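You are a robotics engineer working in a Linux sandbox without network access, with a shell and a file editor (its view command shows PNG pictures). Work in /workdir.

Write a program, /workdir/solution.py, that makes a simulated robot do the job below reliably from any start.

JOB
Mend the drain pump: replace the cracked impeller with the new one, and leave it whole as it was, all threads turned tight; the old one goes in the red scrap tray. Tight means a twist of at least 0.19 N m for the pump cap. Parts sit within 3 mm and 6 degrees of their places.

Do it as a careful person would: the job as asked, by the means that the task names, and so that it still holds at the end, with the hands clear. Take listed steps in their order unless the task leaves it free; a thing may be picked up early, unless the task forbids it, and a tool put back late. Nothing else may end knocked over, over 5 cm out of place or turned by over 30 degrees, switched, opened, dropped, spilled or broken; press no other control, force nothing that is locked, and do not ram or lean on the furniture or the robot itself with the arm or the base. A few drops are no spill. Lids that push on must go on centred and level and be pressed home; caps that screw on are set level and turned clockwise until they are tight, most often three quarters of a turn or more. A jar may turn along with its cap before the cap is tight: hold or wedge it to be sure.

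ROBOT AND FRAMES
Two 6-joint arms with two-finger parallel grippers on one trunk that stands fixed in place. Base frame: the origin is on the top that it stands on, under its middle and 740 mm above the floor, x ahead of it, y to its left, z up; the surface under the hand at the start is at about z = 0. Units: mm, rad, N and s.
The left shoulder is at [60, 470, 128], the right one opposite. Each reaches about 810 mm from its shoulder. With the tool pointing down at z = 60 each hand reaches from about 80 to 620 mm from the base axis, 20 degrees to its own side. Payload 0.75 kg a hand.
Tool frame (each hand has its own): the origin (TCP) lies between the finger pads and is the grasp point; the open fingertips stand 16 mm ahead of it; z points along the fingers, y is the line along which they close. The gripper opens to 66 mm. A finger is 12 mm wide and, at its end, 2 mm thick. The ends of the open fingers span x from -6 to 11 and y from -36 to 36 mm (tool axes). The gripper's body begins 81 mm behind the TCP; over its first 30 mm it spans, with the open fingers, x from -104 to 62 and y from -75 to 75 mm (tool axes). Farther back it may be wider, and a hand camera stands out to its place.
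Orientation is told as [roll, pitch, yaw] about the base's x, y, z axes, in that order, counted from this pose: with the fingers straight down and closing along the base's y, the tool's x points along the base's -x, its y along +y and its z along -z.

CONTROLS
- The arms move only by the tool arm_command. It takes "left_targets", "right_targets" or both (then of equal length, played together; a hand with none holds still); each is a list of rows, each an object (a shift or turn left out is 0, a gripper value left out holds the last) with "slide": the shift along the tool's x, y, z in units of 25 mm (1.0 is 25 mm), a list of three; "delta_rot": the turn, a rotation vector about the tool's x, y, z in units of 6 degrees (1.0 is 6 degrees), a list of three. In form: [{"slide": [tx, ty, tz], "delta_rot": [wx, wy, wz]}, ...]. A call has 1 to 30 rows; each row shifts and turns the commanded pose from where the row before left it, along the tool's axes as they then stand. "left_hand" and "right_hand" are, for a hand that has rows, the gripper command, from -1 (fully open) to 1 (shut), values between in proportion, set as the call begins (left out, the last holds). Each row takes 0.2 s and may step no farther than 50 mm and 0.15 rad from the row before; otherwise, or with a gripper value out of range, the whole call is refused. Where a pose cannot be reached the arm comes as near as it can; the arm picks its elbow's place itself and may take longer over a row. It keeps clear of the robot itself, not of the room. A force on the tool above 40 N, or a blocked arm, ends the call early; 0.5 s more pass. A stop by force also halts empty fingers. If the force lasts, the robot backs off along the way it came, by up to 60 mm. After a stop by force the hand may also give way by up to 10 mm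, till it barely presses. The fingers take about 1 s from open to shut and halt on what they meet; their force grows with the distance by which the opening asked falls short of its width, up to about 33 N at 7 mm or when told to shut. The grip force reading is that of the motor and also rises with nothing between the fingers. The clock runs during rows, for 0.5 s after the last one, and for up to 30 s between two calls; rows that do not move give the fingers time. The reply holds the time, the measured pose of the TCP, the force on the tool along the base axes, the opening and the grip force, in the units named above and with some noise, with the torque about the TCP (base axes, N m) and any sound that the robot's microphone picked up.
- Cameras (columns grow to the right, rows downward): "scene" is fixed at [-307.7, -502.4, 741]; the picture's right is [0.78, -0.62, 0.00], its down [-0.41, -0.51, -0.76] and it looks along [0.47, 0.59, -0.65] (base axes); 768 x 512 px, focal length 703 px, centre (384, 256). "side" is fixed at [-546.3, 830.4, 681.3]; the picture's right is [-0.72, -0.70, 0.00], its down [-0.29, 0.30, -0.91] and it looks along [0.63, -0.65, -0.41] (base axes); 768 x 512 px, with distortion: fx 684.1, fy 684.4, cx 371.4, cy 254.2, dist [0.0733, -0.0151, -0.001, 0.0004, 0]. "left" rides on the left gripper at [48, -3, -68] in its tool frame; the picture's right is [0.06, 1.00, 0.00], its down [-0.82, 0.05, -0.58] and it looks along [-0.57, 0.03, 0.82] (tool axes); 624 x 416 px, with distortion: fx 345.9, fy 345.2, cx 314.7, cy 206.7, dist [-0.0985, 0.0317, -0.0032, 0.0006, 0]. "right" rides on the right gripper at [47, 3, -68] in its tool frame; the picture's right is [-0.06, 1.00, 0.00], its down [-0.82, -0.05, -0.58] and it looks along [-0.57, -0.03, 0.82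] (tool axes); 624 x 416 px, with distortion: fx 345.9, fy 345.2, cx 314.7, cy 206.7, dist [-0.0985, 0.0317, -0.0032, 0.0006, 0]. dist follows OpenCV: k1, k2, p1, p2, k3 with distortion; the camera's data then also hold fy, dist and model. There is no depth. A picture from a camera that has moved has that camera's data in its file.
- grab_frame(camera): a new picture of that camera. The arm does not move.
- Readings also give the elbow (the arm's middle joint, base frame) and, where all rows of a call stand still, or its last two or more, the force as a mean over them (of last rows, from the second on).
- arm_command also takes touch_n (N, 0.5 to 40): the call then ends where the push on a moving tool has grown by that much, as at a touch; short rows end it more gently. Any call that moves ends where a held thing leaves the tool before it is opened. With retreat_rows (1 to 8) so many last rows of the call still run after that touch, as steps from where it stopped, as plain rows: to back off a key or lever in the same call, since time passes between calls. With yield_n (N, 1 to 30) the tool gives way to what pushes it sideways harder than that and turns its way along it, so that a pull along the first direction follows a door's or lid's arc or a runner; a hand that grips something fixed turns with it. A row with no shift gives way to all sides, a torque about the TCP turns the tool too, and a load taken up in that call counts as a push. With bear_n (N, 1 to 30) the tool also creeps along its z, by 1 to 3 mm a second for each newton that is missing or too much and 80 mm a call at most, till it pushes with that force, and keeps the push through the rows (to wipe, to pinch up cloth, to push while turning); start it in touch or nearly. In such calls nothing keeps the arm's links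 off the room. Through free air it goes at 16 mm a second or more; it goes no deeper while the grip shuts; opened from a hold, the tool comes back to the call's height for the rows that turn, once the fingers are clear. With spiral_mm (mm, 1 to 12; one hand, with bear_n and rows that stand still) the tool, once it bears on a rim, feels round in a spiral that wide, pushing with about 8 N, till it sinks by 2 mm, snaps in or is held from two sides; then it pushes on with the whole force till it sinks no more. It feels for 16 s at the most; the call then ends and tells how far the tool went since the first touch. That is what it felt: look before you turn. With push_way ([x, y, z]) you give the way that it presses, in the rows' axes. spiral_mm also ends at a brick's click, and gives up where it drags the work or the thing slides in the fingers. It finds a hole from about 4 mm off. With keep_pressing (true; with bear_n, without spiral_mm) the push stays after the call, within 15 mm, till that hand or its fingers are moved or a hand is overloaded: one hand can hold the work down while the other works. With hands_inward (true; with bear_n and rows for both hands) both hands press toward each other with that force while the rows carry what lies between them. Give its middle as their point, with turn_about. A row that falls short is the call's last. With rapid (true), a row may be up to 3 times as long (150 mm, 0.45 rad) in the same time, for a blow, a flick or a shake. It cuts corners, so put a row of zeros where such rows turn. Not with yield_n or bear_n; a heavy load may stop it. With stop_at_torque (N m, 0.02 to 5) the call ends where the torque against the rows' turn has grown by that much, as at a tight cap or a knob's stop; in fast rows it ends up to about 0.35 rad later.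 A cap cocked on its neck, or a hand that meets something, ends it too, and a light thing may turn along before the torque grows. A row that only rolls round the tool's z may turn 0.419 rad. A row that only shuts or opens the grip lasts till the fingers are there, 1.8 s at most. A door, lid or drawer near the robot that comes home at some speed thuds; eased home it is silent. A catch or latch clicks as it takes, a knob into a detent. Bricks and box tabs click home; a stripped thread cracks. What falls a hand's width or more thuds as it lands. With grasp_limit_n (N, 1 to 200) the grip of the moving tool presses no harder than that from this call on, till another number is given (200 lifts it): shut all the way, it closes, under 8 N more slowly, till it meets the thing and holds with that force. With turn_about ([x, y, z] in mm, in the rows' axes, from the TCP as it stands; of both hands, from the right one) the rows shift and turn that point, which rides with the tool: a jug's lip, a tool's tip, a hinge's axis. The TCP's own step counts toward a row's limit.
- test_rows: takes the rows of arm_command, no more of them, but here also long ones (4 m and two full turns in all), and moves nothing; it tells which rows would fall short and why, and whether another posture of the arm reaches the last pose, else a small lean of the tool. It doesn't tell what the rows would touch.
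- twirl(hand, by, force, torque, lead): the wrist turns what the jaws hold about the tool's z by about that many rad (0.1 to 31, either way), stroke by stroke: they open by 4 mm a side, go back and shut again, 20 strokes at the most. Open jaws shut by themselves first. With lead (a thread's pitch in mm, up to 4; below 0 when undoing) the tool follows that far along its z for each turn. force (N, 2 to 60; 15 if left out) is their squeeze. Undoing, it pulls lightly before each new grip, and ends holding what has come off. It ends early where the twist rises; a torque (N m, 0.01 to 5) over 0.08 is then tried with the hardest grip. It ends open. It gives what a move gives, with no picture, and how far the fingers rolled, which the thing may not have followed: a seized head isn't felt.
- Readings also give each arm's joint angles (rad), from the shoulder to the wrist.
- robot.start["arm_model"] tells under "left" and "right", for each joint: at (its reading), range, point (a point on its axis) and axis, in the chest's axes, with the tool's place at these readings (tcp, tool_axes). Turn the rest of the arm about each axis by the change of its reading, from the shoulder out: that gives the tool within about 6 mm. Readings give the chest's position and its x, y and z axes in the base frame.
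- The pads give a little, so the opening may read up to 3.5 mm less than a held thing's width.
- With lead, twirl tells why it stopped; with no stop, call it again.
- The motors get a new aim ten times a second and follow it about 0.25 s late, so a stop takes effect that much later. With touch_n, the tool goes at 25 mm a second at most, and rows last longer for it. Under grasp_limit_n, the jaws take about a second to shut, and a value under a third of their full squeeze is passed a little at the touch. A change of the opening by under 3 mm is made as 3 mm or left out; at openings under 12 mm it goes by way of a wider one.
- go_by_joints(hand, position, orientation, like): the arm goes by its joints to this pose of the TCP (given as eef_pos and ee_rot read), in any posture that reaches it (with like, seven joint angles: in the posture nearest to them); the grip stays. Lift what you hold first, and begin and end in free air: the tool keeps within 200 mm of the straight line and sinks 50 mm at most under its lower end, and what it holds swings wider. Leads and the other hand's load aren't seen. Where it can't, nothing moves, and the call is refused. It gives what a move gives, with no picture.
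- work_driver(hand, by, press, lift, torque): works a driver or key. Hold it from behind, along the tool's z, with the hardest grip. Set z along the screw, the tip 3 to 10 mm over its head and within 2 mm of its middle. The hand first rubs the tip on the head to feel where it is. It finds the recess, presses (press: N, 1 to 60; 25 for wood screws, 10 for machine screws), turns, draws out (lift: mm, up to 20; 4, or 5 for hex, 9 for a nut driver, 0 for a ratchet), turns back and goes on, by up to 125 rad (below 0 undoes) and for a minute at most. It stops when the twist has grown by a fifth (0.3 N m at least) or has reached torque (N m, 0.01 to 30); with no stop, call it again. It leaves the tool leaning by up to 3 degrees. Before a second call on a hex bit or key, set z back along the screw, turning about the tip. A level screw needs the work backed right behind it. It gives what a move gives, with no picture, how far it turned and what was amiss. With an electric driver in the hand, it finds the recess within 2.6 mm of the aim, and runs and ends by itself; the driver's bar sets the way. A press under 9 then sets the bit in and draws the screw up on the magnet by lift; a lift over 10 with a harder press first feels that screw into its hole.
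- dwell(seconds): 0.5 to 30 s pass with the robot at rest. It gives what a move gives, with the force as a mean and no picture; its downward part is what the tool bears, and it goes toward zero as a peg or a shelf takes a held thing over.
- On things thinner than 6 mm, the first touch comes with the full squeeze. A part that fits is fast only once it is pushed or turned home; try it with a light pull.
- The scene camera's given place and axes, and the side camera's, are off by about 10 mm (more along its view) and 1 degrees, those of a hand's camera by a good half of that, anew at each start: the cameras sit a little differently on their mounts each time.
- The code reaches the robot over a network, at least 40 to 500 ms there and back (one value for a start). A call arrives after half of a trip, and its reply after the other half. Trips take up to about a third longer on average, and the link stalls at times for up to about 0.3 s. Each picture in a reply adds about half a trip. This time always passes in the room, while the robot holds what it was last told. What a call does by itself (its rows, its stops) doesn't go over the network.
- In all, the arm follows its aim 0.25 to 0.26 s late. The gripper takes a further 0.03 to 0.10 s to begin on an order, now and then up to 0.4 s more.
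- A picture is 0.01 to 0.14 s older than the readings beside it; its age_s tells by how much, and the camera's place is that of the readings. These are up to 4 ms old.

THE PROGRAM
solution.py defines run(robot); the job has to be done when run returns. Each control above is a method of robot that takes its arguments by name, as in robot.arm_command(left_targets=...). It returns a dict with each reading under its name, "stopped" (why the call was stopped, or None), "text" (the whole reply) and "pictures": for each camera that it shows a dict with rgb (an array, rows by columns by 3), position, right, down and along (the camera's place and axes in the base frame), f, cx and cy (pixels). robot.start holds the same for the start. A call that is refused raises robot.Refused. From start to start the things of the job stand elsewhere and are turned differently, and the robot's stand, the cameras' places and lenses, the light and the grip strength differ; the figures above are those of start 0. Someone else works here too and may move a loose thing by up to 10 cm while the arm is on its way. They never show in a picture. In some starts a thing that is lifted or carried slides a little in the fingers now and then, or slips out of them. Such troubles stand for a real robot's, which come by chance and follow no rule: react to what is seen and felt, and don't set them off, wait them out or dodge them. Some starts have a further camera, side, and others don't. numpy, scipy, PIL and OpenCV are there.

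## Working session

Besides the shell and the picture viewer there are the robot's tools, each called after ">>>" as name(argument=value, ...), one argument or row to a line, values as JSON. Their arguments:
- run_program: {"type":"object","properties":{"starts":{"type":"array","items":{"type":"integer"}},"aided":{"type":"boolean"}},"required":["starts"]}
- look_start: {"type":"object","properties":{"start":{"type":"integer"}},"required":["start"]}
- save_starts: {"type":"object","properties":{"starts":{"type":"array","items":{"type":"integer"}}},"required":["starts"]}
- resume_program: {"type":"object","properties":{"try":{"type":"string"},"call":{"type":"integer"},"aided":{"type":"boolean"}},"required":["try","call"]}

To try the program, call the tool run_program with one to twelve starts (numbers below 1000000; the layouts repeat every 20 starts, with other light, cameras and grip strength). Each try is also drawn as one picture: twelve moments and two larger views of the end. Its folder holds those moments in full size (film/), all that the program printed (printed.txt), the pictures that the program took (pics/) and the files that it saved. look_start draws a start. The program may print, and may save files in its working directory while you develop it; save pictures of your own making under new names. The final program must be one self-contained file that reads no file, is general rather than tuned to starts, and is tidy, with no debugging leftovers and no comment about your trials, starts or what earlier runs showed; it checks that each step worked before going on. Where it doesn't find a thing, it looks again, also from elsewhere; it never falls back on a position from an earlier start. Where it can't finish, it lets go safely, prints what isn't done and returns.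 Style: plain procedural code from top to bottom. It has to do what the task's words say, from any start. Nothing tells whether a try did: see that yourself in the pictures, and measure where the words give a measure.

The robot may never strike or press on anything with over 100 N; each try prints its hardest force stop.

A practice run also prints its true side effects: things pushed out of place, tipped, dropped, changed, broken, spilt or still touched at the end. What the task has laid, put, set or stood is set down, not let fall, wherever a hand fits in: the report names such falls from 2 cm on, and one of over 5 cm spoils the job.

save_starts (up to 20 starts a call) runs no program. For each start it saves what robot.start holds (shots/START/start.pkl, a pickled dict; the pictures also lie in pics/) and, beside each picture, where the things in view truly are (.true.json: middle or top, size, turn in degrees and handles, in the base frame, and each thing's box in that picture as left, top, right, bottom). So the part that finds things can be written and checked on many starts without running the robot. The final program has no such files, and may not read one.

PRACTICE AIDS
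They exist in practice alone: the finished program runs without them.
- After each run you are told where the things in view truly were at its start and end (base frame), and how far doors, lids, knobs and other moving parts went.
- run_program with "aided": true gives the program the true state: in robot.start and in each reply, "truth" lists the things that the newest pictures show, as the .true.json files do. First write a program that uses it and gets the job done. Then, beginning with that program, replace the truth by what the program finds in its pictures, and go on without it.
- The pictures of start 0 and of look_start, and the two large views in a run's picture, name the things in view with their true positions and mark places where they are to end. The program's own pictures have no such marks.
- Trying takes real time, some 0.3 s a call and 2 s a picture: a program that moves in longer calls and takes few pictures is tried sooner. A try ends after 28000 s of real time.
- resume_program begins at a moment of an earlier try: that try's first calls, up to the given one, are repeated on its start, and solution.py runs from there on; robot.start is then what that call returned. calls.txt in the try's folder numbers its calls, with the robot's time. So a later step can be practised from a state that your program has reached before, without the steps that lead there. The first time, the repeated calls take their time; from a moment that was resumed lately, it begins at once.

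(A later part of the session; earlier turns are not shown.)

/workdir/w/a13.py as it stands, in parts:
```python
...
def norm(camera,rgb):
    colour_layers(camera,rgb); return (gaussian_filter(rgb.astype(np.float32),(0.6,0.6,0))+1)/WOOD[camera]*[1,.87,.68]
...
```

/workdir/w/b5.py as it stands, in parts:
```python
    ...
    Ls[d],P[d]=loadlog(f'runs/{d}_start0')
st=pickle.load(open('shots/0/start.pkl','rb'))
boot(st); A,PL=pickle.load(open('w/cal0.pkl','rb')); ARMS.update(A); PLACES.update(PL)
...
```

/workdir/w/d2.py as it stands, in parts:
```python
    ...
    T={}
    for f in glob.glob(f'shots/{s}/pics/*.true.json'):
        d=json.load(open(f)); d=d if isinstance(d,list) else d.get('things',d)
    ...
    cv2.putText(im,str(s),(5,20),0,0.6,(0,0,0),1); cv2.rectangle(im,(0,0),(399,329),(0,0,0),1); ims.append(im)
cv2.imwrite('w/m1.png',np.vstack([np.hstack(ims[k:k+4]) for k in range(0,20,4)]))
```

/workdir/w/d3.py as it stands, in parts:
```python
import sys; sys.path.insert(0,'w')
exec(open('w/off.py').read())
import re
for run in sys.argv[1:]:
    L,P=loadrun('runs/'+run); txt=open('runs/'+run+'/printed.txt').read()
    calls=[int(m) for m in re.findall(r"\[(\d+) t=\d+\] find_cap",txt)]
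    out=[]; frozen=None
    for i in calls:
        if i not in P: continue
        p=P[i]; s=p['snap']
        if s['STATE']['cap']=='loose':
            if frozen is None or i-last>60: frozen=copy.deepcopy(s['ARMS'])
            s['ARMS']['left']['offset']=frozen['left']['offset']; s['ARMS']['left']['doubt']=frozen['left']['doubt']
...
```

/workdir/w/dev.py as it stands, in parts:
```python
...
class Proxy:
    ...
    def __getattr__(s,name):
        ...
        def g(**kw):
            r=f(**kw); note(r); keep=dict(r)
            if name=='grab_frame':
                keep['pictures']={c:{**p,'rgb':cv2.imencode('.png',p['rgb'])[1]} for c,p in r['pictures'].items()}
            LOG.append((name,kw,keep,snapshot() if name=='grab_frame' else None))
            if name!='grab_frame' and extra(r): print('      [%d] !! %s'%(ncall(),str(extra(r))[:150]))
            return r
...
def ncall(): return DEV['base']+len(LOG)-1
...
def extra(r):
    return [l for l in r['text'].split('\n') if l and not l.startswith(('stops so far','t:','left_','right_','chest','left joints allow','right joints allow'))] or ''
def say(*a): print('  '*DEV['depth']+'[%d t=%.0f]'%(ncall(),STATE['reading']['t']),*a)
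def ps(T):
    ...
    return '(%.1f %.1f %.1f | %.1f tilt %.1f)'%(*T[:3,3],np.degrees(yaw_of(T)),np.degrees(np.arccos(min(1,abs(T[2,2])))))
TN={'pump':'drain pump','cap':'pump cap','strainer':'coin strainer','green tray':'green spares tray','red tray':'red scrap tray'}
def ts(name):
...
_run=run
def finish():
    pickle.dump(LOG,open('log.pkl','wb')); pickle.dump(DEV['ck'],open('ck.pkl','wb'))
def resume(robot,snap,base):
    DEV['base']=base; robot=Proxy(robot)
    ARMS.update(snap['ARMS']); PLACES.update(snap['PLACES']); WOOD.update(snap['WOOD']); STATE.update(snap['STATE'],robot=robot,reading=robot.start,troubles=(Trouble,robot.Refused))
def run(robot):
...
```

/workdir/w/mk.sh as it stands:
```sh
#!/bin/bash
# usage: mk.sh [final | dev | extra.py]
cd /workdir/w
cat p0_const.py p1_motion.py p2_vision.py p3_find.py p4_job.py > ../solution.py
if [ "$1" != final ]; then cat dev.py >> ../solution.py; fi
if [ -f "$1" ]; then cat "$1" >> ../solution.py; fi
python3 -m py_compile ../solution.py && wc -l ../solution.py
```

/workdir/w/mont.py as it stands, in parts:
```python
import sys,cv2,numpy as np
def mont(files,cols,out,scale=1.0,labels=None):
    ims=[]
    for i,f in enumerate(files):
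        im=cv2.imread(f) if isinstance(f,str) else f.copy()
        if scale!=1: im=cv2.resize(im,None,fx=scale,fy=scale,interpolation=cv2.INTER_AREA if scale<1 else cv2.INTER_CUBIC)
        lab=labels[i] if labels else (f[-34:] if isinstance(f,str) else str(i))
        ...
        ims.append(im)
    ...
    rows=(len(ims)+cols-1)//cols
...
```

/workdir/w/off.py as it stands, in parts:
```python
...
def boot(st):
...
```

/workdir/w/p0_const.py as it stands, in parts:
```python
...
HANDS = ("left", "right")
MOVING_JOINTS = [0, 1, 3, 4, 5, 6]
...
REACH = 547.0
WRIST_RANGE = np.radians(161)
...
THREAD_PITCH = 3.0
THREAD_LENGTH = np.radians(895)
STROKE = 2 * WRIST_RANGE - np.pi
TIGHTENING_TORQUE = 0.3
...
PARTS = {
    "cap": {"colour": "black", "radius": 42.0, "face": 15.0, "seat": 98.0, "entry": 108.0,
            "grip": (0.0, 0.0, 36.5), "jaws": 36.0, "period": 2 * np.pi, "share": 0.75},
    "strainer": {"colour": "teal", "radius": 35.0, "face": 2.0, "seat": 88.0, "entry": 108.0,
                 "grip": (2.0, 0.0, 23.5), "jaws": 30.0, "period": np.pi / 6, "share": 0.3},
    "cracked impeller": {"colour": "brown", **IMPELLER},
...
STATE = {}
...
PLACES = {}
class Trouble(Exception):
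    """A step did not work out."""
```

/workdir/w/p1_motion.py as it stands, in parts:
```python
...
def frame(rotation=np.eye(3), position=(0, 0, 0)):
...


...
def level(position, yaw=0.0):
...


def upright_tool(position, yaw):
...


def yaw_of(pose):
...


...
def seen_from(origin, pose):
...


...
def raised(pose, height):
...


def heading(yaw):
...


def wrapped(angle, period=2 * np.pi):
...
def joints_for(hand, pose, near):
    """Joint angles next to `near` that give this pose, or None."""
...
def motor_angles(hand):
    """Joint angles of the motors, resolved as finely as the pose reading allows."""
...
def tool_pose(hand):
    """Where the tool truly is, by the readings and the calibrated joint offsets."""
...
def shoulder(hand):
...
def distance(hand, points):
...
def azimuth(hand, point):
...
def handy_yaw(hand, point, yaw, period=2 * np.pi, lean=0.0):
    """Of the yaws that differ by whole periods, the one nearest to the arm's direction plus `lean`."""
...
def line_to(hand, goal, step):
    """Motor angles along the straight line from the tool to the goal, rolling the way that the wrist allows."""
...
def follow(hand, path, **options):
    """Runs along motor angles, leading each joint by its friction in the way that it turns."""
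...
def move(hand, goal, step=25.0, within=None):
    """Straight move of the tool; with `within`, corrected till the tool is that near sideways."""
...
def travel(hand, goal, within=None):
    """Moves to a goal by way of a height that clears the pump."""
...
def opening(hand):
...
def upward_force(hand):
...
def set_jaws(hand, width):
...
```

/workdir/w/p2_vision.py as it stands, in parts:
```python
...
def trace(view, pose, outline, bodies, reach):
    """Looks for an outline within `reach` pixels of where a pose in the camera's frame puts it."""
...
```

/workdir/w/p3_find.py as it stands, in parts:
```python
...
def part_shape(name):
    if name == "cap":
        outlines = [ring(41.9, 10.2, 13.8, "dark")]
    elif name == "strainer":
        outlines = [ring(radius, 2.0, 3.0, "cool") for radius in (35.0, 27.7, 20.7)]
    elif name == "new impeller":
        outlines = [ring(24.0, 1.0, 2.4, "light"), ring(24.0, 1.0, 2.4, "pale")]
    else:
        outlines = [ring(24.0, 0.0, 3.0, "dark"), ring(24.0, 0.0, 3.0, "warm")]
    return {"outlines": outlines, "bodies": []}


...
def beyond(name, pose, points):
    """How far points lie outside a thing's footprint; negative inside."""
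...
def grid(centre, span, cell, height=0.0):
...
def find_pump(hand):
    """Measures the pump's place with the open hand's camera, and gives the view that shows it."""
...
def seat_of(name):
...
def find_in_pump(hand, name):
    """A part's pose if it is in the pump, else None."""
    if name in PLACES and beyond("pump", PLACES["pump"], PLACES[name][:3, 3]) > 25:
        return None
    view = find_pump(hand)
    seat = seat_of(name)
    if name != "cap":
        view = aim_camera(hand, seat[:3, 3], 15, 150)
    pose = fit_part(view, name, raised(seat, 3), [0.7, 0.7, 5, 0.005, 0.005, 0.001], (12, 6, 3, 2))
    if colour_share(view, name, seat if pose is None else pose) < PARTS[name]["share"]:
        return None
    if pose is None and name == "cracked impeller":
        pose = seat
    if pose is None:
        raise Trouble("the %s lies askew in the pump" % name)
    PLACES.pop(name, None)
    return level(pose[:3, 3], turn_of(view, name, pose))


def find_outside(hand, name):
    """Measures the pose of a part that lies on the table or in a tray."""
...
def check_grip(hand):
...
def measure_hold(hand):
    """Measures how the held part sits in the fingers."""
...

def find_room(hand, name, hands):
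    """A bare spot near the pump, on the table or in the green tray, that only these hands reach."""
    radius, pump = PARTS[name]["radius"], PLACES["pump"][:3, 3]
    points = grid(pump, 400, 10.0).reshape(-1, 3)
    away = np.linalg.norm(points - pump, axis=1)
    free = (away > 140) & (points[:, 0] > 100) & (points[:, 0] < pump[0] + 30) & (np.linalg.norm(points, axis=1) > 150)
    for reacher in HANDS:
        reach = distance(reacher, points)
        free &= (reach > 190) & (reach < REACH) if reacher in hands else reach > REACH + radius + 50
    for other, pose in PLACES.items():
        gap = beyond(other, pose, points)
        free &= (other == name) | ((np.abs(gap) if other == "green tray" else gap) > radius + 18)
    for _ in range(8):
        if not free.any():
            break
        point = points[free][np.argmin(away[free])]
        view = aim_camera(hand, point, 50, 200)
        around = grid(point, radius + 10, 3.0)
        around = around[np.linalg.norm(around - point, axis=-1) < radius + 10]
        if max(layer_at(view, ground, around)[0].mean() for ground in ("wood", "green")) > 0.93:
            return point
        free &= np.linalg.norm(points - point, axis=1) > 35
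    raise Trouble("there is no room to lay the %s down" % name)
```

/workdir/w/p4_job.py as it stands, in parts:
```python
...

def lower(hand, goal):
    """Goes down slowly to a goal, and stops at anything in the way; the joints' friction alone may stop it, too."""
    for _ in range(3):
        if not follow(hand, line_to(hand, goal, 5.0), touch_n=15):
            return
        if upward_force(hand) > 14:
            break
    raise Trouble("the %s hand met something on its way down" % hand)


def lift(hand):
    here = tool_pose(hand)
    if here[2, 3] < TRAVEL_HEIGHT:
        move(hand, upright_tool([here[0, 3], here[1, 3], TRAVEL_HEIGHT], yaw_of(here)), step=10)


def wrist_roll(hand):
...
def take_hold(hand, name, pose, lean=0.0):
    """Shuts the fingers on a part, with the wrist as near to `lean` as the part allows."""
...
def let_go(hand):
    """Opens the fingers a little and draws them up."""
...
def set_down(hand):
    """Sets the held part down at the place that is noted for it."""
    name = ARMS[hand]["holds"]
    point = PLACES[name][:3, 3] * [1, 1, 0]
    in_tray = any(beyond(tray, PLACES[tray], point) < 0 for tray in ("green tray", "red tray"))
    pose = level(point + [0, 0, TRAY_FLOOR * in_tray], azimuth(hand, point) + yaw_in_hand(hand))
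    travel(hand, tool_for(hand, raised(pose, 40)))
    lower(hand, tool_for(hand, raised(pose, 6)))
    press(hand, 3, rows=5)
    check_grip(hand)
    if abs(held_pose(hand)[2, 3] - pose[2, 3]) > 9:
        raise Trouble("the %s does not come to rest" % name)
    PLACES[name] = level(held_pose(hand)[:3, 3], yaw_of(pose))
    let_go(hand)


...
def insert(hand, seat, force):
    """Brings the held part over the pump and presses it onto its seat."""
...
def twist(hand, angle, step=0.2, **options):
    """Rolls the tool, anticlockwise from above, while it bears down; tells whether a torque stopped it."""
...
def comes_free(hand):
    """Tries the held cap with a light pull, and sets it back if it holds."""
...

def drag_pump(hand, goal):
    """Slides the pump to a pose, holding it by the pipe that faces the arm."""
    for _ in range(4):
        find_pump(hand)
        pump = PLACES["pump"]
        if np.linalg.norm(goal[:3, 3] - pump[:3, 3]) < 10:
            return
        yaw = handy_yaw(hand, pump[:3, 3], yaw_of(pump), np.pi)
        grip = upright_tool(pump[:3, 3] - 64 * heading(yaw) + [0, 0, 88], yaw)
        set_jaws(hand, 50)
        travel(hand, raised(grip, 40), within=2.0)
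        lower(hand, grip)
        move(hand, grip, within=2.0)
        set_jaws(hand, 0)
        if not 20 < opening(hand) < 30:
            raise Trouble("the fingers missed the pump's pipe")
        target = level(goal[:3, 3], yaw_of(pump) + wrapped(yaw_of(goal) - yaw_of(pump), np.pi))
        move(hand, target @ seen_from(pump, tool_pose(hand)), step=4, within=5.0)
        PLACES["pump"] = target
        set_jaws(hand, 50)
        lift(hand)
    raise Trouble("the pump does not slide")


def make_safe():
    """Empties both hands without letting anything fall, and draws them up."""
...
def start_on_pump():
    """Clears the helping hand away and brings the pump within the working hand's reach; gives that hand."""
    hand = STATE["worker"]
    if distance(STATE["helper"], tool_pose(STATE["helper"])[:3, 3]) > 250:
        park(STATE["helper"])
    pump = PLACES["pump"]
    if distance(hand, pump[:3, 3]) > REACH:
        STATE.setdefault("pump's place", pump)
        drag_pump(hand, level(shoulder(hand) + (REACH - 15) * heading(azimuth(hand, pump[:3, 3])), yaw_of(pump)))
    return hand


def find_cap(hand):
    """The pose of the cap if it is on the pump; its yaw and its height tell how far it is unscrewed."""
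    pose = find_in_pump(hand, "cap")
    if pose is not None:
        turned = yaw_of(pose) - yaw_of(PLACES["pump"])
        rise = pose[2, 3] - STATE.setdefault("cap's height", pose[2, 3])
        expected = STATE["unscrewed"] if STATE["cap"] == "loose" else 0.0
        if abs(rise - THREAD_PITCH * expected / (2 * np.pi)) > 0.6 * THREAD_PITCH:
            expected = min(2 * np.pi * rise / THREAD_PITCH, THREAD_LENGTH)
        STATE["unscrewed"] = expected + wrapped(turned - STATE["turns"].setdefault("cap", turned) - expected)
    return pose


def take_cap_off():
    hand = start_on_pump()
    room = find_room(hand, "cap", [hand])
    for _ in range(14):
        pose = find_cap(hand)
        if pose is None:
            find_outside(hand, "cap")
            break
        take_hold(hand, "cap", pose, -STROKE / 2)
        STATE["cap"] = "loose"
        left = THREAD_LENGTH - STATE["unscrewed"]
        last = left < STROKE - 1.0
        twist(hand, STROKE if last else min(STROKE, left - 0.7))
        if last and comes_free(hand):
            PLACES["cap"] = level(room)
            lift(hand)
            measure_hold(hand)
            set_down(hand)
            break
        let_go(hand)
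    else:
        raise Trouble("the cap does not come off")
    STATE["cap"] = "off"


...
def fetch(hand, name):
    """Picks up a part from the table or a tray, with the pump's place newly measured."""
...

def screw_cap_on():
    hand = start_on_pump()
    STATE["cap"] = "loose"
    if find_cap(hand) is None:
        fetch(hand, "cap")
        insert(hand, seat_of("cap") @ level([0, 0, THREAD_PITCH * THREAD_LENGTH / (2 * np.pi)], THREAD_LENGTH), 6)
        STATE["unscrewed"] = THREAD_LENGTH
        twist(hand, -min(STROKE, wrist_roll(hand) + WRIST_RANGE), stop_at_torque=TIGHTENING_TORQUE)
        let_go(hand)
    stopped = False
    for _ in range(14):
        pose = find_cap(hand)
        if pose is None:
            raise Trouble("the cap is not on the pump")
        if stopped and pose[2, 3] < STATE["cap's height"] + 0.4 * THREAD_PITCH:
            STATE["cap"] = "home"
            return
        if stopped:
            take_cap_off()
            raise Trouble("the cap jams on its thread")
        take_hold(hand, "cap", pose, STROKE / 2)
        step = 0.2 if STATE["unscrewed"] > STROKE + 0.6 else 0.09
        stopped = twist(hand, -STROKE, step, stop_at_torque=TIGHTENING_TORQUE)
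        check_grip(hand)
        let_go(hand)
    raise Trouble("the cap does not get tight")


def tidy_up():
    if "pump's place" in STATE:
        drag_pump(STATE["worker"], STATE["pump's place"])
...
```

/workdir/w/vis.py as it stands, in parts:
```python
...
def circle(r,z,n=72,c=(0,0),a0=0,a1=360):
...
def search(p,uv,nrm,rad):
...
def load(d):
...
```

```bash
cd /workdir/w; python3 - <<'E'
def sub(f,a,b):
    s=open(f).read(); assert s.count(a)==1,(f,a,s.count(a)); open(f,'w').write(s.replace(a,b))
def fn(f,name,new):
    import re
    s=open(f).read(); m=re.search(r'^def %s\(.*?(?=^\n\n(?:def |# -)|\Z)'%name,s,re.S|re.M); assert m,name
    open(f,'w').write(s[:m.start()]+new.lstrip('\n')+s[m.end():])
open('ed.py','w').write('''import re
def sub(f,a,b):
    s=open(f).read(); assert s.count(a)==1,(f,a,s.count(a)); open(f,'w').write(s.replace(a,b))
def fn(f,name,new):
    s=open(f).read(); m=re.search(r'^def %s\\(.*?(?=^\\n\\n(?:def |# -)|\\Z)'%name,s,re.S|re.M); assert m,name
    open(f,'w').write(s[:m.start()]+new.lstrip('\\n')+s[m.end():])
''')
fn('p4_job.py','lower','''
def lower(hand, goal):
    """Goes down slowly to a goal, and stops at anything in the way.

    The joints' friction alone may feel like a touch; a short firm step tells the two apart.
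    """
    while follow(hand, line_to(hand, goal, 5.0), touch_n=15):
        touched_at = tool_pose(hand)[2, 3]
        if upward_force(hand) < 14 and touched_at < goal[2, 3] + 4:
            return
        if upward_force(hand) < 14:
            follow(hand, line_to(hand, goal, 3.0)[:4])
        if upward_force(hand) > 14 or tool_pose(hand)[2, 3] > touched_at - 1.5:
            raise Trouble("the %s hand met something on its way down" % hand)
''')
fn('p4_job.py','drag_pump','''
def drag_pump(hand, goal):
    """Slides the pump to a pose by the pipe that faces the arm, pulling a little farther since the arm gives."""
    for _ in range(4):
        find_pump(hand)
        pump = PLACES["pump"]
        way = goal[:3, 3] - pump[:3, 3]
        if np.linalg.norm(way) < 15:
            return
        yaw = handy_yaw(hand, pump[:3, 3], yaw_of(pump), np.pi)
        grip = upright_tool(pump[:3, 3] - 64 * heading(yaw) + [0, 0, 88], yaw)
        set_jaws(hand, 50)
        travel(hand, raised(grip, 40), within=2.0)
        lower(hand, grip)
        move(hand, grip, within=2.0)
        set_jaws(hand, 0)
        if not 20 < opening(hand) < 30:
            raise Trouble("the fingers missed the pump's pipe")
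        PLACES["pump"] = level(goal[:3, 3], yaw_of(pump) + wrapped(yaw_of(goal) - yaw_of(pump), np.pi))
        beyond_goal = frame(position=6 * way / np.linalg.norm(way)) @ PLACES["pump"]
        move(hand, beyond_goal @ seen_from(pump, tool_pose(hand)), step=4, within=5.0)
        set_jaws(hand, 50)
        lift(hand)
    raise Trouble("the pump does not slide")
''')
sub('p4_job.py','(REACH - 15) * heading(azimuth(hand, pump[:3, 3]))','(REACH - 20) * heading(azimuth(hand, pump[:3, 3]))')
fn('p4_job.py','find_cap','''
def find_cap(hand):
    """The pose of the cap if it is on the pump; its yaw corrects the count of how far it is unscrewed."""
    pose = find_in_pump(hand, "cap")
    if pose is not None:
        turned = yaw_of(pose) - yaw_of(PLACES["pump"])
        STATE["unscrewed"] += wrapped(turned - STATE["turns"].setdefault("cap", turned) - STATE["unscrewed"])
    return pose
''')
fn('p4_job.py','take_cap_off','''
def take_cap_off():
    hand = start_on_pump()
    for _ in range(14):
        last = THREAD_LENGTH - STATE["unscrewed"] < STROKE - 1.0
        room = find_room(hand, "cap", [hand]) if last else None
        pose = find_cap(hand)
        if pose is None:
            find_outside(hand, "cap")
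            break
        take_hold(hand, "cap", pose, -STROKE / 2)
        STATE["cap"] = "loose"
        twist(hand, STROKE if last else np.clip(THREAD_LENGTH - STATE["unscrewed"] - 0.7, 0.3, STROKE))
        if last and comes_free(hand):
            PLACES["cap"] = level(room)
            lift(hand)
            measure_hold(hand)
            set_down(hand)
            break
        let_go(hand)
    else:
        raise Trouble("the cap does not come off")
    STATE.update(cap="off", unscrewed=THREAD_LENGTH)
''')
fn('p4_job.py','screw_cap_on','''
def screw_cap_on():
    """Turns the cap till the torque stops the wrist with the cap right down on the housing."""
    hand = start_on_pump()
    STATE["cap"] = "loose"
    if find_cap(hand) is None:
        fetch(hand, "cap")
        insert(hand, seat_of("cap") @ level([0, 0, THREAD_PITCH * THREAD_LENGTH / (2 * np.pi)], THREAD_LENGTH), 6)
        STATE["unscrewed"] = THREAD_LENGTH
        twist(hand, -min(STROKE, wrist_roll(hand) + WRIST_RANGE), stop_at_torque=TIGHTENING_TORQUE)
        let_go(hand)
    stops = 0
    for _ in range(16):
        pose = find_cap(hand)
        if pose is None:
            raise Trouble("the cap is not on the pump")
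        down = pose[2, 3] < PARTS["cap"]["seat"] + 0.7 * THREAD_PITCH
        if down and stops >= (1 if abs(STATE["unscrewed"]) < 0.25 else 2):
            STATE["cap"] = "home"
            return
        if stops == 3:
            take_cap_off()
            raise Trouble("the cap jams on its thread")
        take_hold(hand, "cap", pose, STROKE / 2)
        step = 0.2 if STATE["unscrewed"] > STROKE + 0.6 and not stops else 0.09
        stops = stops + 1 if twist(hand, -STROKE, step, stop_at_torque=TIGHTENING_TORQUE) else 0
        check_grip(hand)
        let_go(hand)
    raise Trouble("the cap does not get tight")
''')
sub('p3_find.py','[0.7, 0.7, 5, 0.005, 0.005, 0.001]','[1, 1, 5, 0.005, 0.005, 0.001]')
fn('p3_find.py','find_room','''
def find_room(hand, name, hands):
    """A bare spot near the pump that these hands reach, on the table or in the green tray.

    Spots that the other hand reaches, too, and spots toward the back of the table come last.
    """
    radius, pump = PARTS[name]["radius"], PLACES["pump"][:3, 3]
    points = grid(pump, 450, 10.0).reshape(-1, 3)
    cost = np.linalg.norm(points - pump, axis=1)
    free = (cost > 140) & (points[:, 0] > 100) & (np.linalg.norm(points, axis=1) > 150)
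    cost += 10 * np.maximum(points[:, 0] - max(pump[0], PLACES["green tray"][0, 3]) - 20, 0)
    for reacher in HANDS:
        reach = distance(reacher, points)
        if reacher in hands:
            free &= (reach > 190) & (reach < REACH)
        else:
            cost += 300 * (reach < REACH + radius + 50)
    for other, pose in PLACES.items():
        gap = beyond(other, pose, points)
        free &= (other == name) | ((np.abs(gap) if other == "green tray" else gap) > radius + 18)
    for _ in range(8):
        if not free.any():
            break
        point = points[free][np.argmin(cost[free])]
        view = aim_camera(hand, point, 50, 200)
        around = grid(point, radius + 10, 3.0)
        around = around[np.linalg.norm(around - point, axis=-1) < radius + 10]
        if max(layer_at(view, ground, around)[0].mean() for ground in ("wood", "green")) > 0.93:
            return point
        free &= np.linalg.norm(points - point, axis=1) > 35
    raise Trouble("there is no room to lay the %s down" % name)
''')
E
cd ..; cat > w/d4.py <<'E'
import sys; sys.path.insert(0,'w')
exec(open('w/off.py').read())
import json,glob
boot(pickle.load(open('shots/0/start.pkl','rb')))
aim_camera=lambda *a:None
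layer_at=lambda v,g,p:(np.ones(3),None)
ims=[]
TN={'pump':'drain pump','green tray':'green spares tray','red tray':'red scrap tray','new impeller':'new impeller'}
for s in range(20):
    T={}
    for f in glob.glob(f'shots/{s}/pics/*.true.json'):
        d=json.load(open(f)); d=d if isinstance(d,list) else d.get('things',d)
        for o in d:
            if 'centre' in o: T[o['name']]=o
    PLACES.clear()
    for k,n in TN.items(): PLACES[k]=level(T[n]['centre'][:2]+[0],np.radians(T[n]['yaw']))
    p=PLACES['pump']
    if distance('left',p[:3,3])>REACH: PLACES['pump']=level(shoulder('left')+(REACH-20)*heading(azimuth('left',p[:3,3])),yaw_of(p))
    im=np.full((250,400,3),255,np.uint8); k=0.45
    px=lambda x,y:(int(250-y*k),int(260-x*k))
    for sh,c in (((60,470),(200,120,0)),((60,-470),(0,120,200))): cv2.circle(im,px(*sh),int(547*k),c,1); cv2.circle(im,px(*sh),int(190*k),c,1)
    for n,o in T.items():
        c=o['centre']; sz=o.get('size',[20,20,20]); a=np.radians(o.get('yaw',0)); R=np.array([[np.cos(a),-np.sin(a)],[np.sin(a),np.cos(a)]])
        Q=np.array([[1,1],[1,-1],[-1,-1],[-1,1]])*np.array(sz[:2])/2@R.T+c[:2]
        col=(0,160,0) if 'green' in n else (0,0,255) if 'red' in n else (160,0,0) if 'pump' in n else (80,80,80)
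        cv2.polylines(im,[np.array([px(*p) for p in Q])],True,col,1)
    for n,h,col in (('cap',['left'],(0,0,0)),('strainer',['left'],(180,180,0)),('cracked impeller',HANDS,(0,80,160))):
        if n[1]=='r' and distance('right',PLACES['pump'][:3,3])<REACH-12: continue
        try:
            q=find_room('left',n,h); PLACES[n]=level(q); cv2.circle(im,px(*q[:2]),int(PARTS[n]['radius']*k),col,-1)
        except Trouble as e: print(s,e)
    cv2.putText(im,str(s),(5,20),0,0.6,(0,0,0),1); cv2.rectangle(im,(0,0),(399,249),(0,0,0),1); ims.append(im)
cv2.imwrite('w/m1.png',np.vstack([np.hstack(ims[k:k+4]) for k in range(0,20,4)]))
E
python3 w/d4.py && echo drawn
```

```text
drawn
```

View /workdir/w/m1.png

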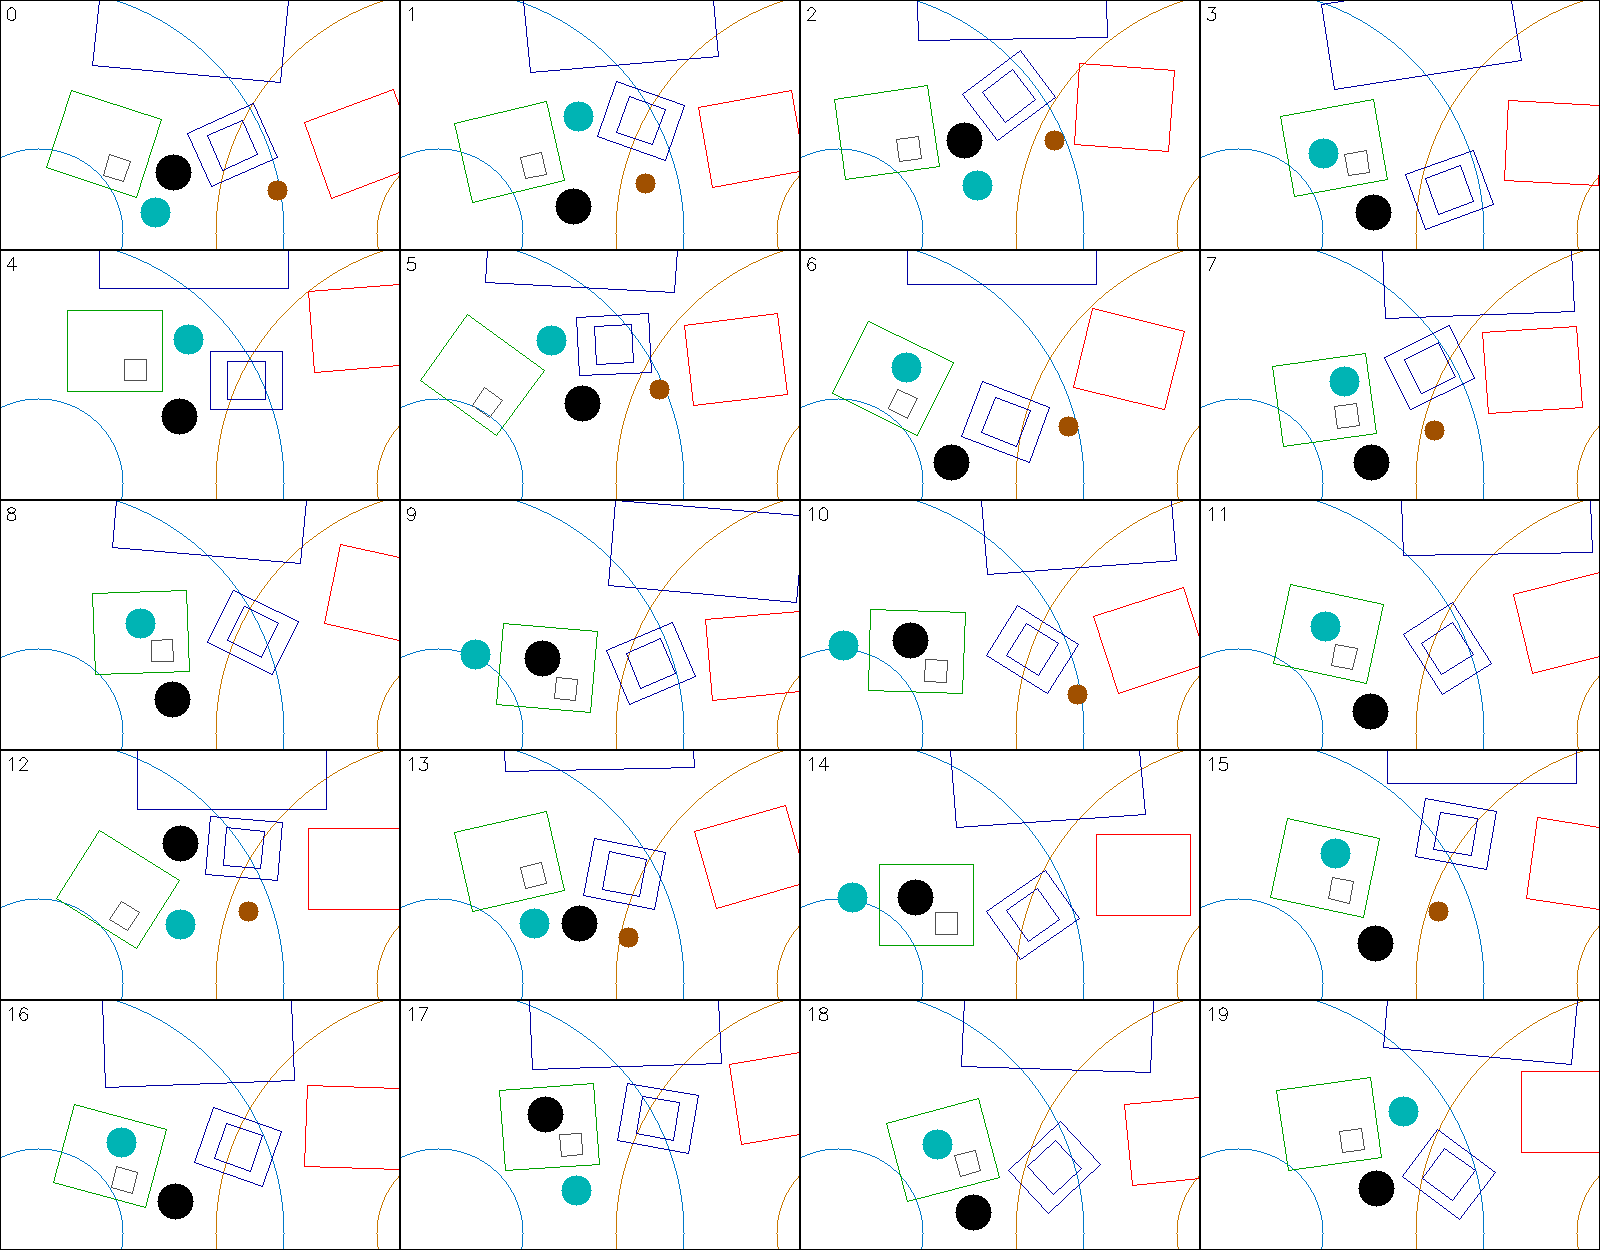

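```bash
cd /workdir/w; python3 - <<'E'
from ed import *
sub('p3_find.py','max(pump[0], PLACES["green tray"][0, 3]) - 20, 0)','max(pump[0] - 40, PLACES["green tray"][0, 3] + 20), 0)')
sub('p3_find.py','cost += 300 * (reach < REACH + radius + 50)','cost += 120 * (reach < REACH + radius + 50)')
E
cd ..; python3 w/d4.py && echo drawn
```

```text
10 there is no room to lay the cracked impeller down
drawn
```

View /workdir/w/m1.png

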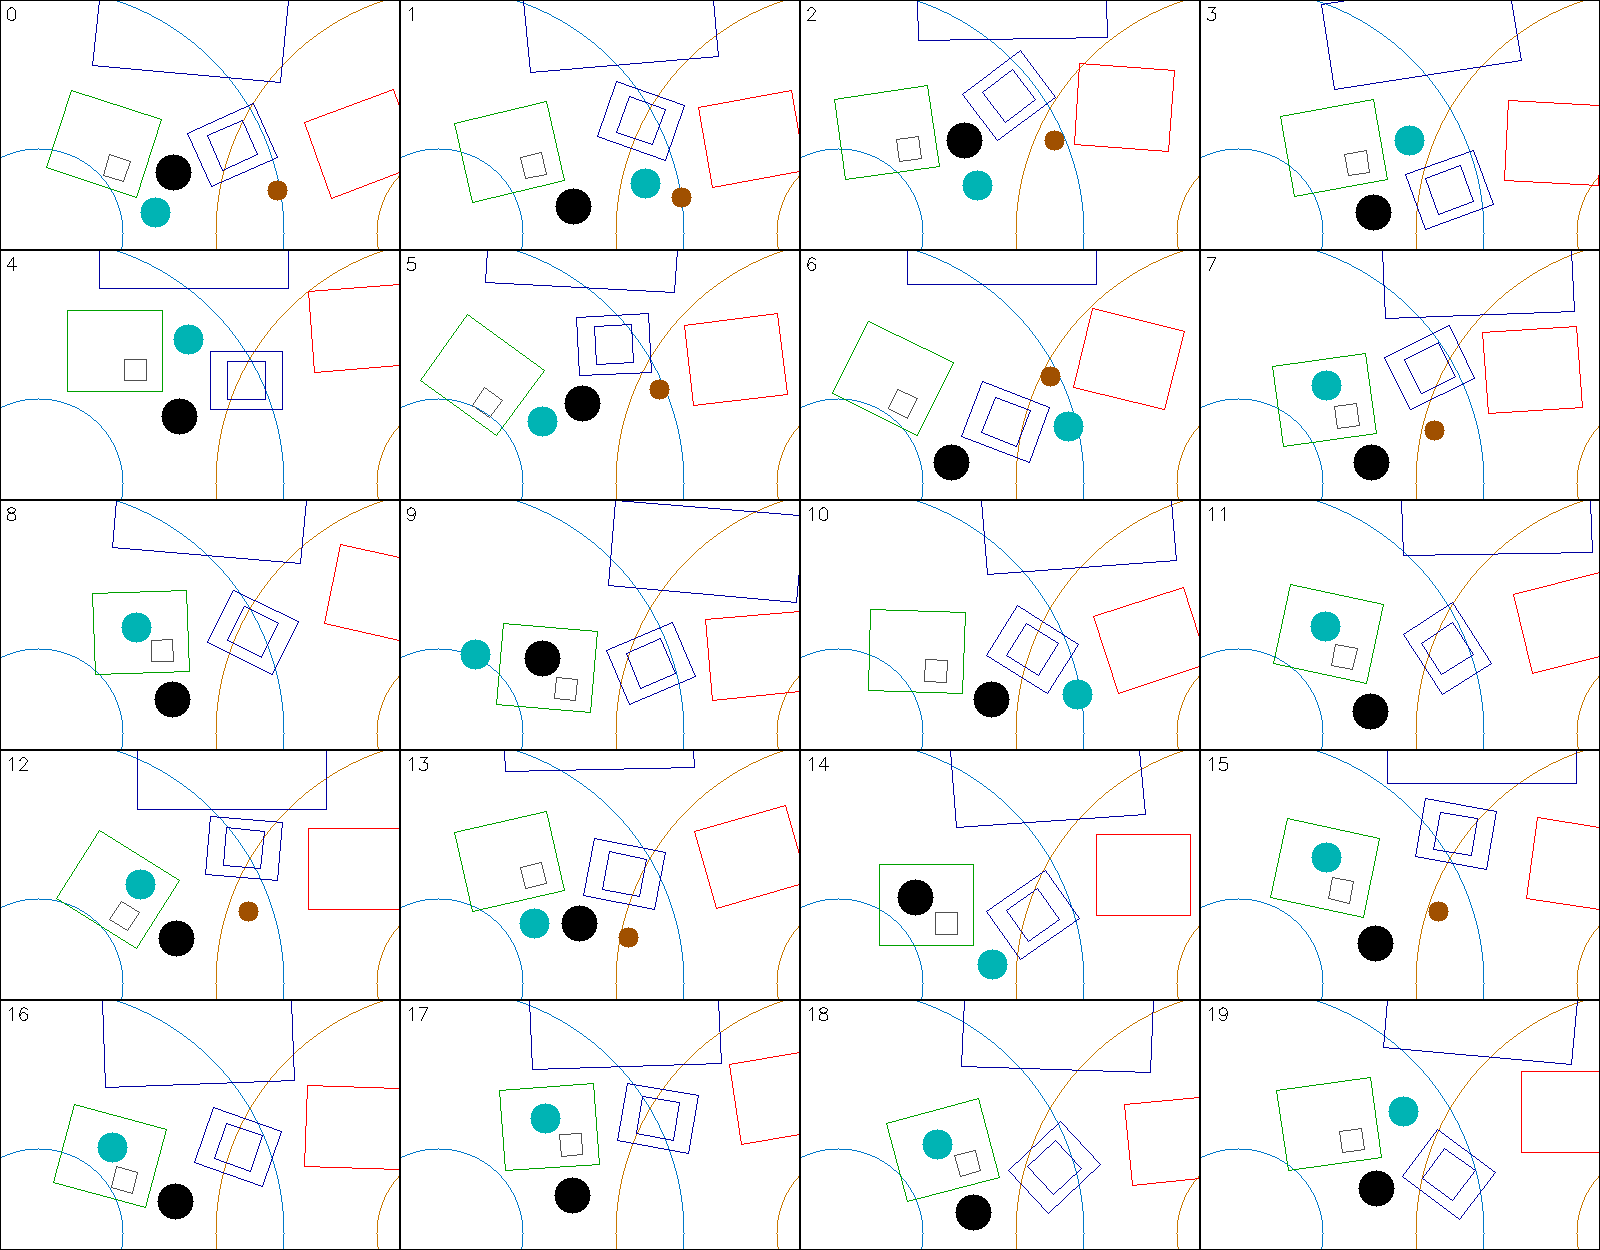

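```bash
cd /workdir/w; python3 - <<'E'
from ed import *
sub('p3_find.py','cost += 120 * (reach < REACH + radius + 50)','cost += 4 * np.maximum(REACH + radius + 60 - reach, 0)')
sub('p3_find.py','''            free &= (reach > 190) & (reach < REACH)
''','''            free &= (reach > 190) & (reach < REACH)
            cost += 2 * np.maximum(reach - REACH + 30, 0)
''')
sub('p3_find.py','Spots that the other hand reaches, too, and spots toward the back of the table come last.','Spots at the edge of their reach, within the other hand\'s reach or toward the back of the table come last.')
E
cd ..; python3 w/d4.py && echo drawn; cat > w/d5.py <<'E'
import sys; sys.path.insert(0,'w')
exec(open('w/off.py').read())
st=pickle.load(open('shots/0/start.pkl','rb')); boot(st)
rg=np.array(st['arm_model']['left']['range'])[MOVING_JOINTS]; print(rg)
for z in (25,40,90,135,165,190,250):
    j=motor_angles('left'); 
    for r in range(400,700,2):
        j2=joints_for('left',upright_tool(shoulder('left')+r*heading(-1.0)+[0,0,z],-1.0),j)
        if j2 is None or (j2<rg[:,0]).any() or (j2>rg[:,1]).any(): print(z,r,j2); break
        j=j2
E
python3 w/d5.py
```

```text
drawn
[[-3.05  3.05]
 [-1.82  1.22]
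 [ 0.03  3.11]
 [-3.05  3.05]
 [-1.83  2.2 ]
 [-3.05  3.05]]
25 598 None
40 596 None
90 584 None
135 570 None
165 558 None
190 548 None
250 514 None
```

View /workdir/w/m1.png

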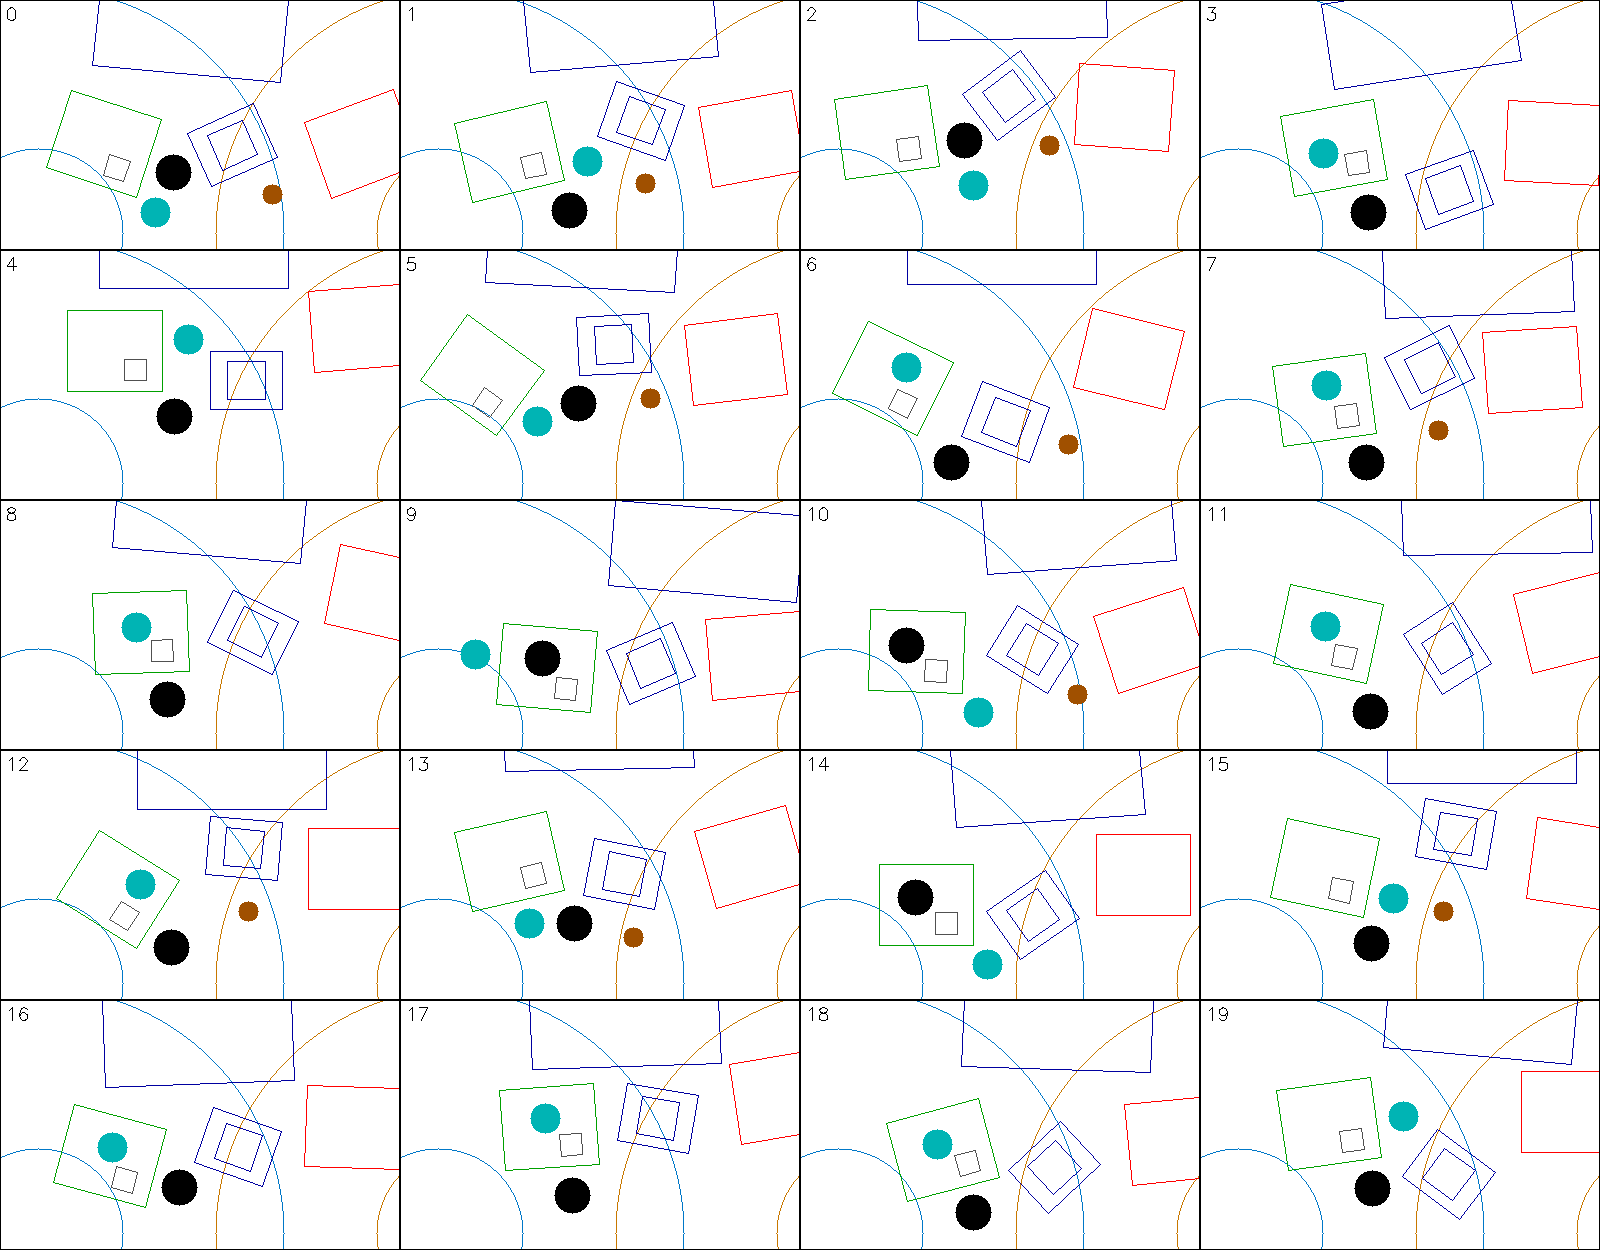

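```bash
cd /workdir/w; python3 - <<'E'
from ed import *
sub('dev.py',"LOG=[];","""import builtins
TRACE=[]
def trace_line(*a): TRACE.append(' '.join(str(x) for x in a))
def print(*a,**k):
    trace_line('PRINT',*a); builtins.print('[%d]'%ncall(),*a,**k)
LOG=[];""")
sub('dev.py',"extra(r): print('      [%d] !! %s'%(ncall(),str(extra(r))[:150]))","extra(r): trace_line('      [%d] !! %s'%(ncall(),str([e[:90] for e in extra(r)])))")
sub('dev.py',"def say(*a): print(","def say(*a): trace_line(")
sub('dev.py',"def finish():\n","def finish():\n    open('trace.txt','w').write('\\n'.join(TRACE)+'\\n')\n")
E
./mk.sh dev; cat > sum.sh <<'E'
#!/bin/bash
# compact summary of the runs with this number
for d in /workdir/runs/$1_*; do echo "== $(basename $d) $(tail -3 $d/trace.txt | grep -o '\[[0-9]* t=[0-9]*\]' | tail -1) touchstops=$(grep -c 'changed by as much' $d/trace.txt)"; grep -E "PRINT|RAISED|NONE|REJECTED|!!" $d/trace.txt | grep -vE "changed by as much|torque grew|is mended" | cut -c1-170 | head -${2:-8}; done
E
chmod +x sum.sh
```

```text
1336 ../solution.py
```

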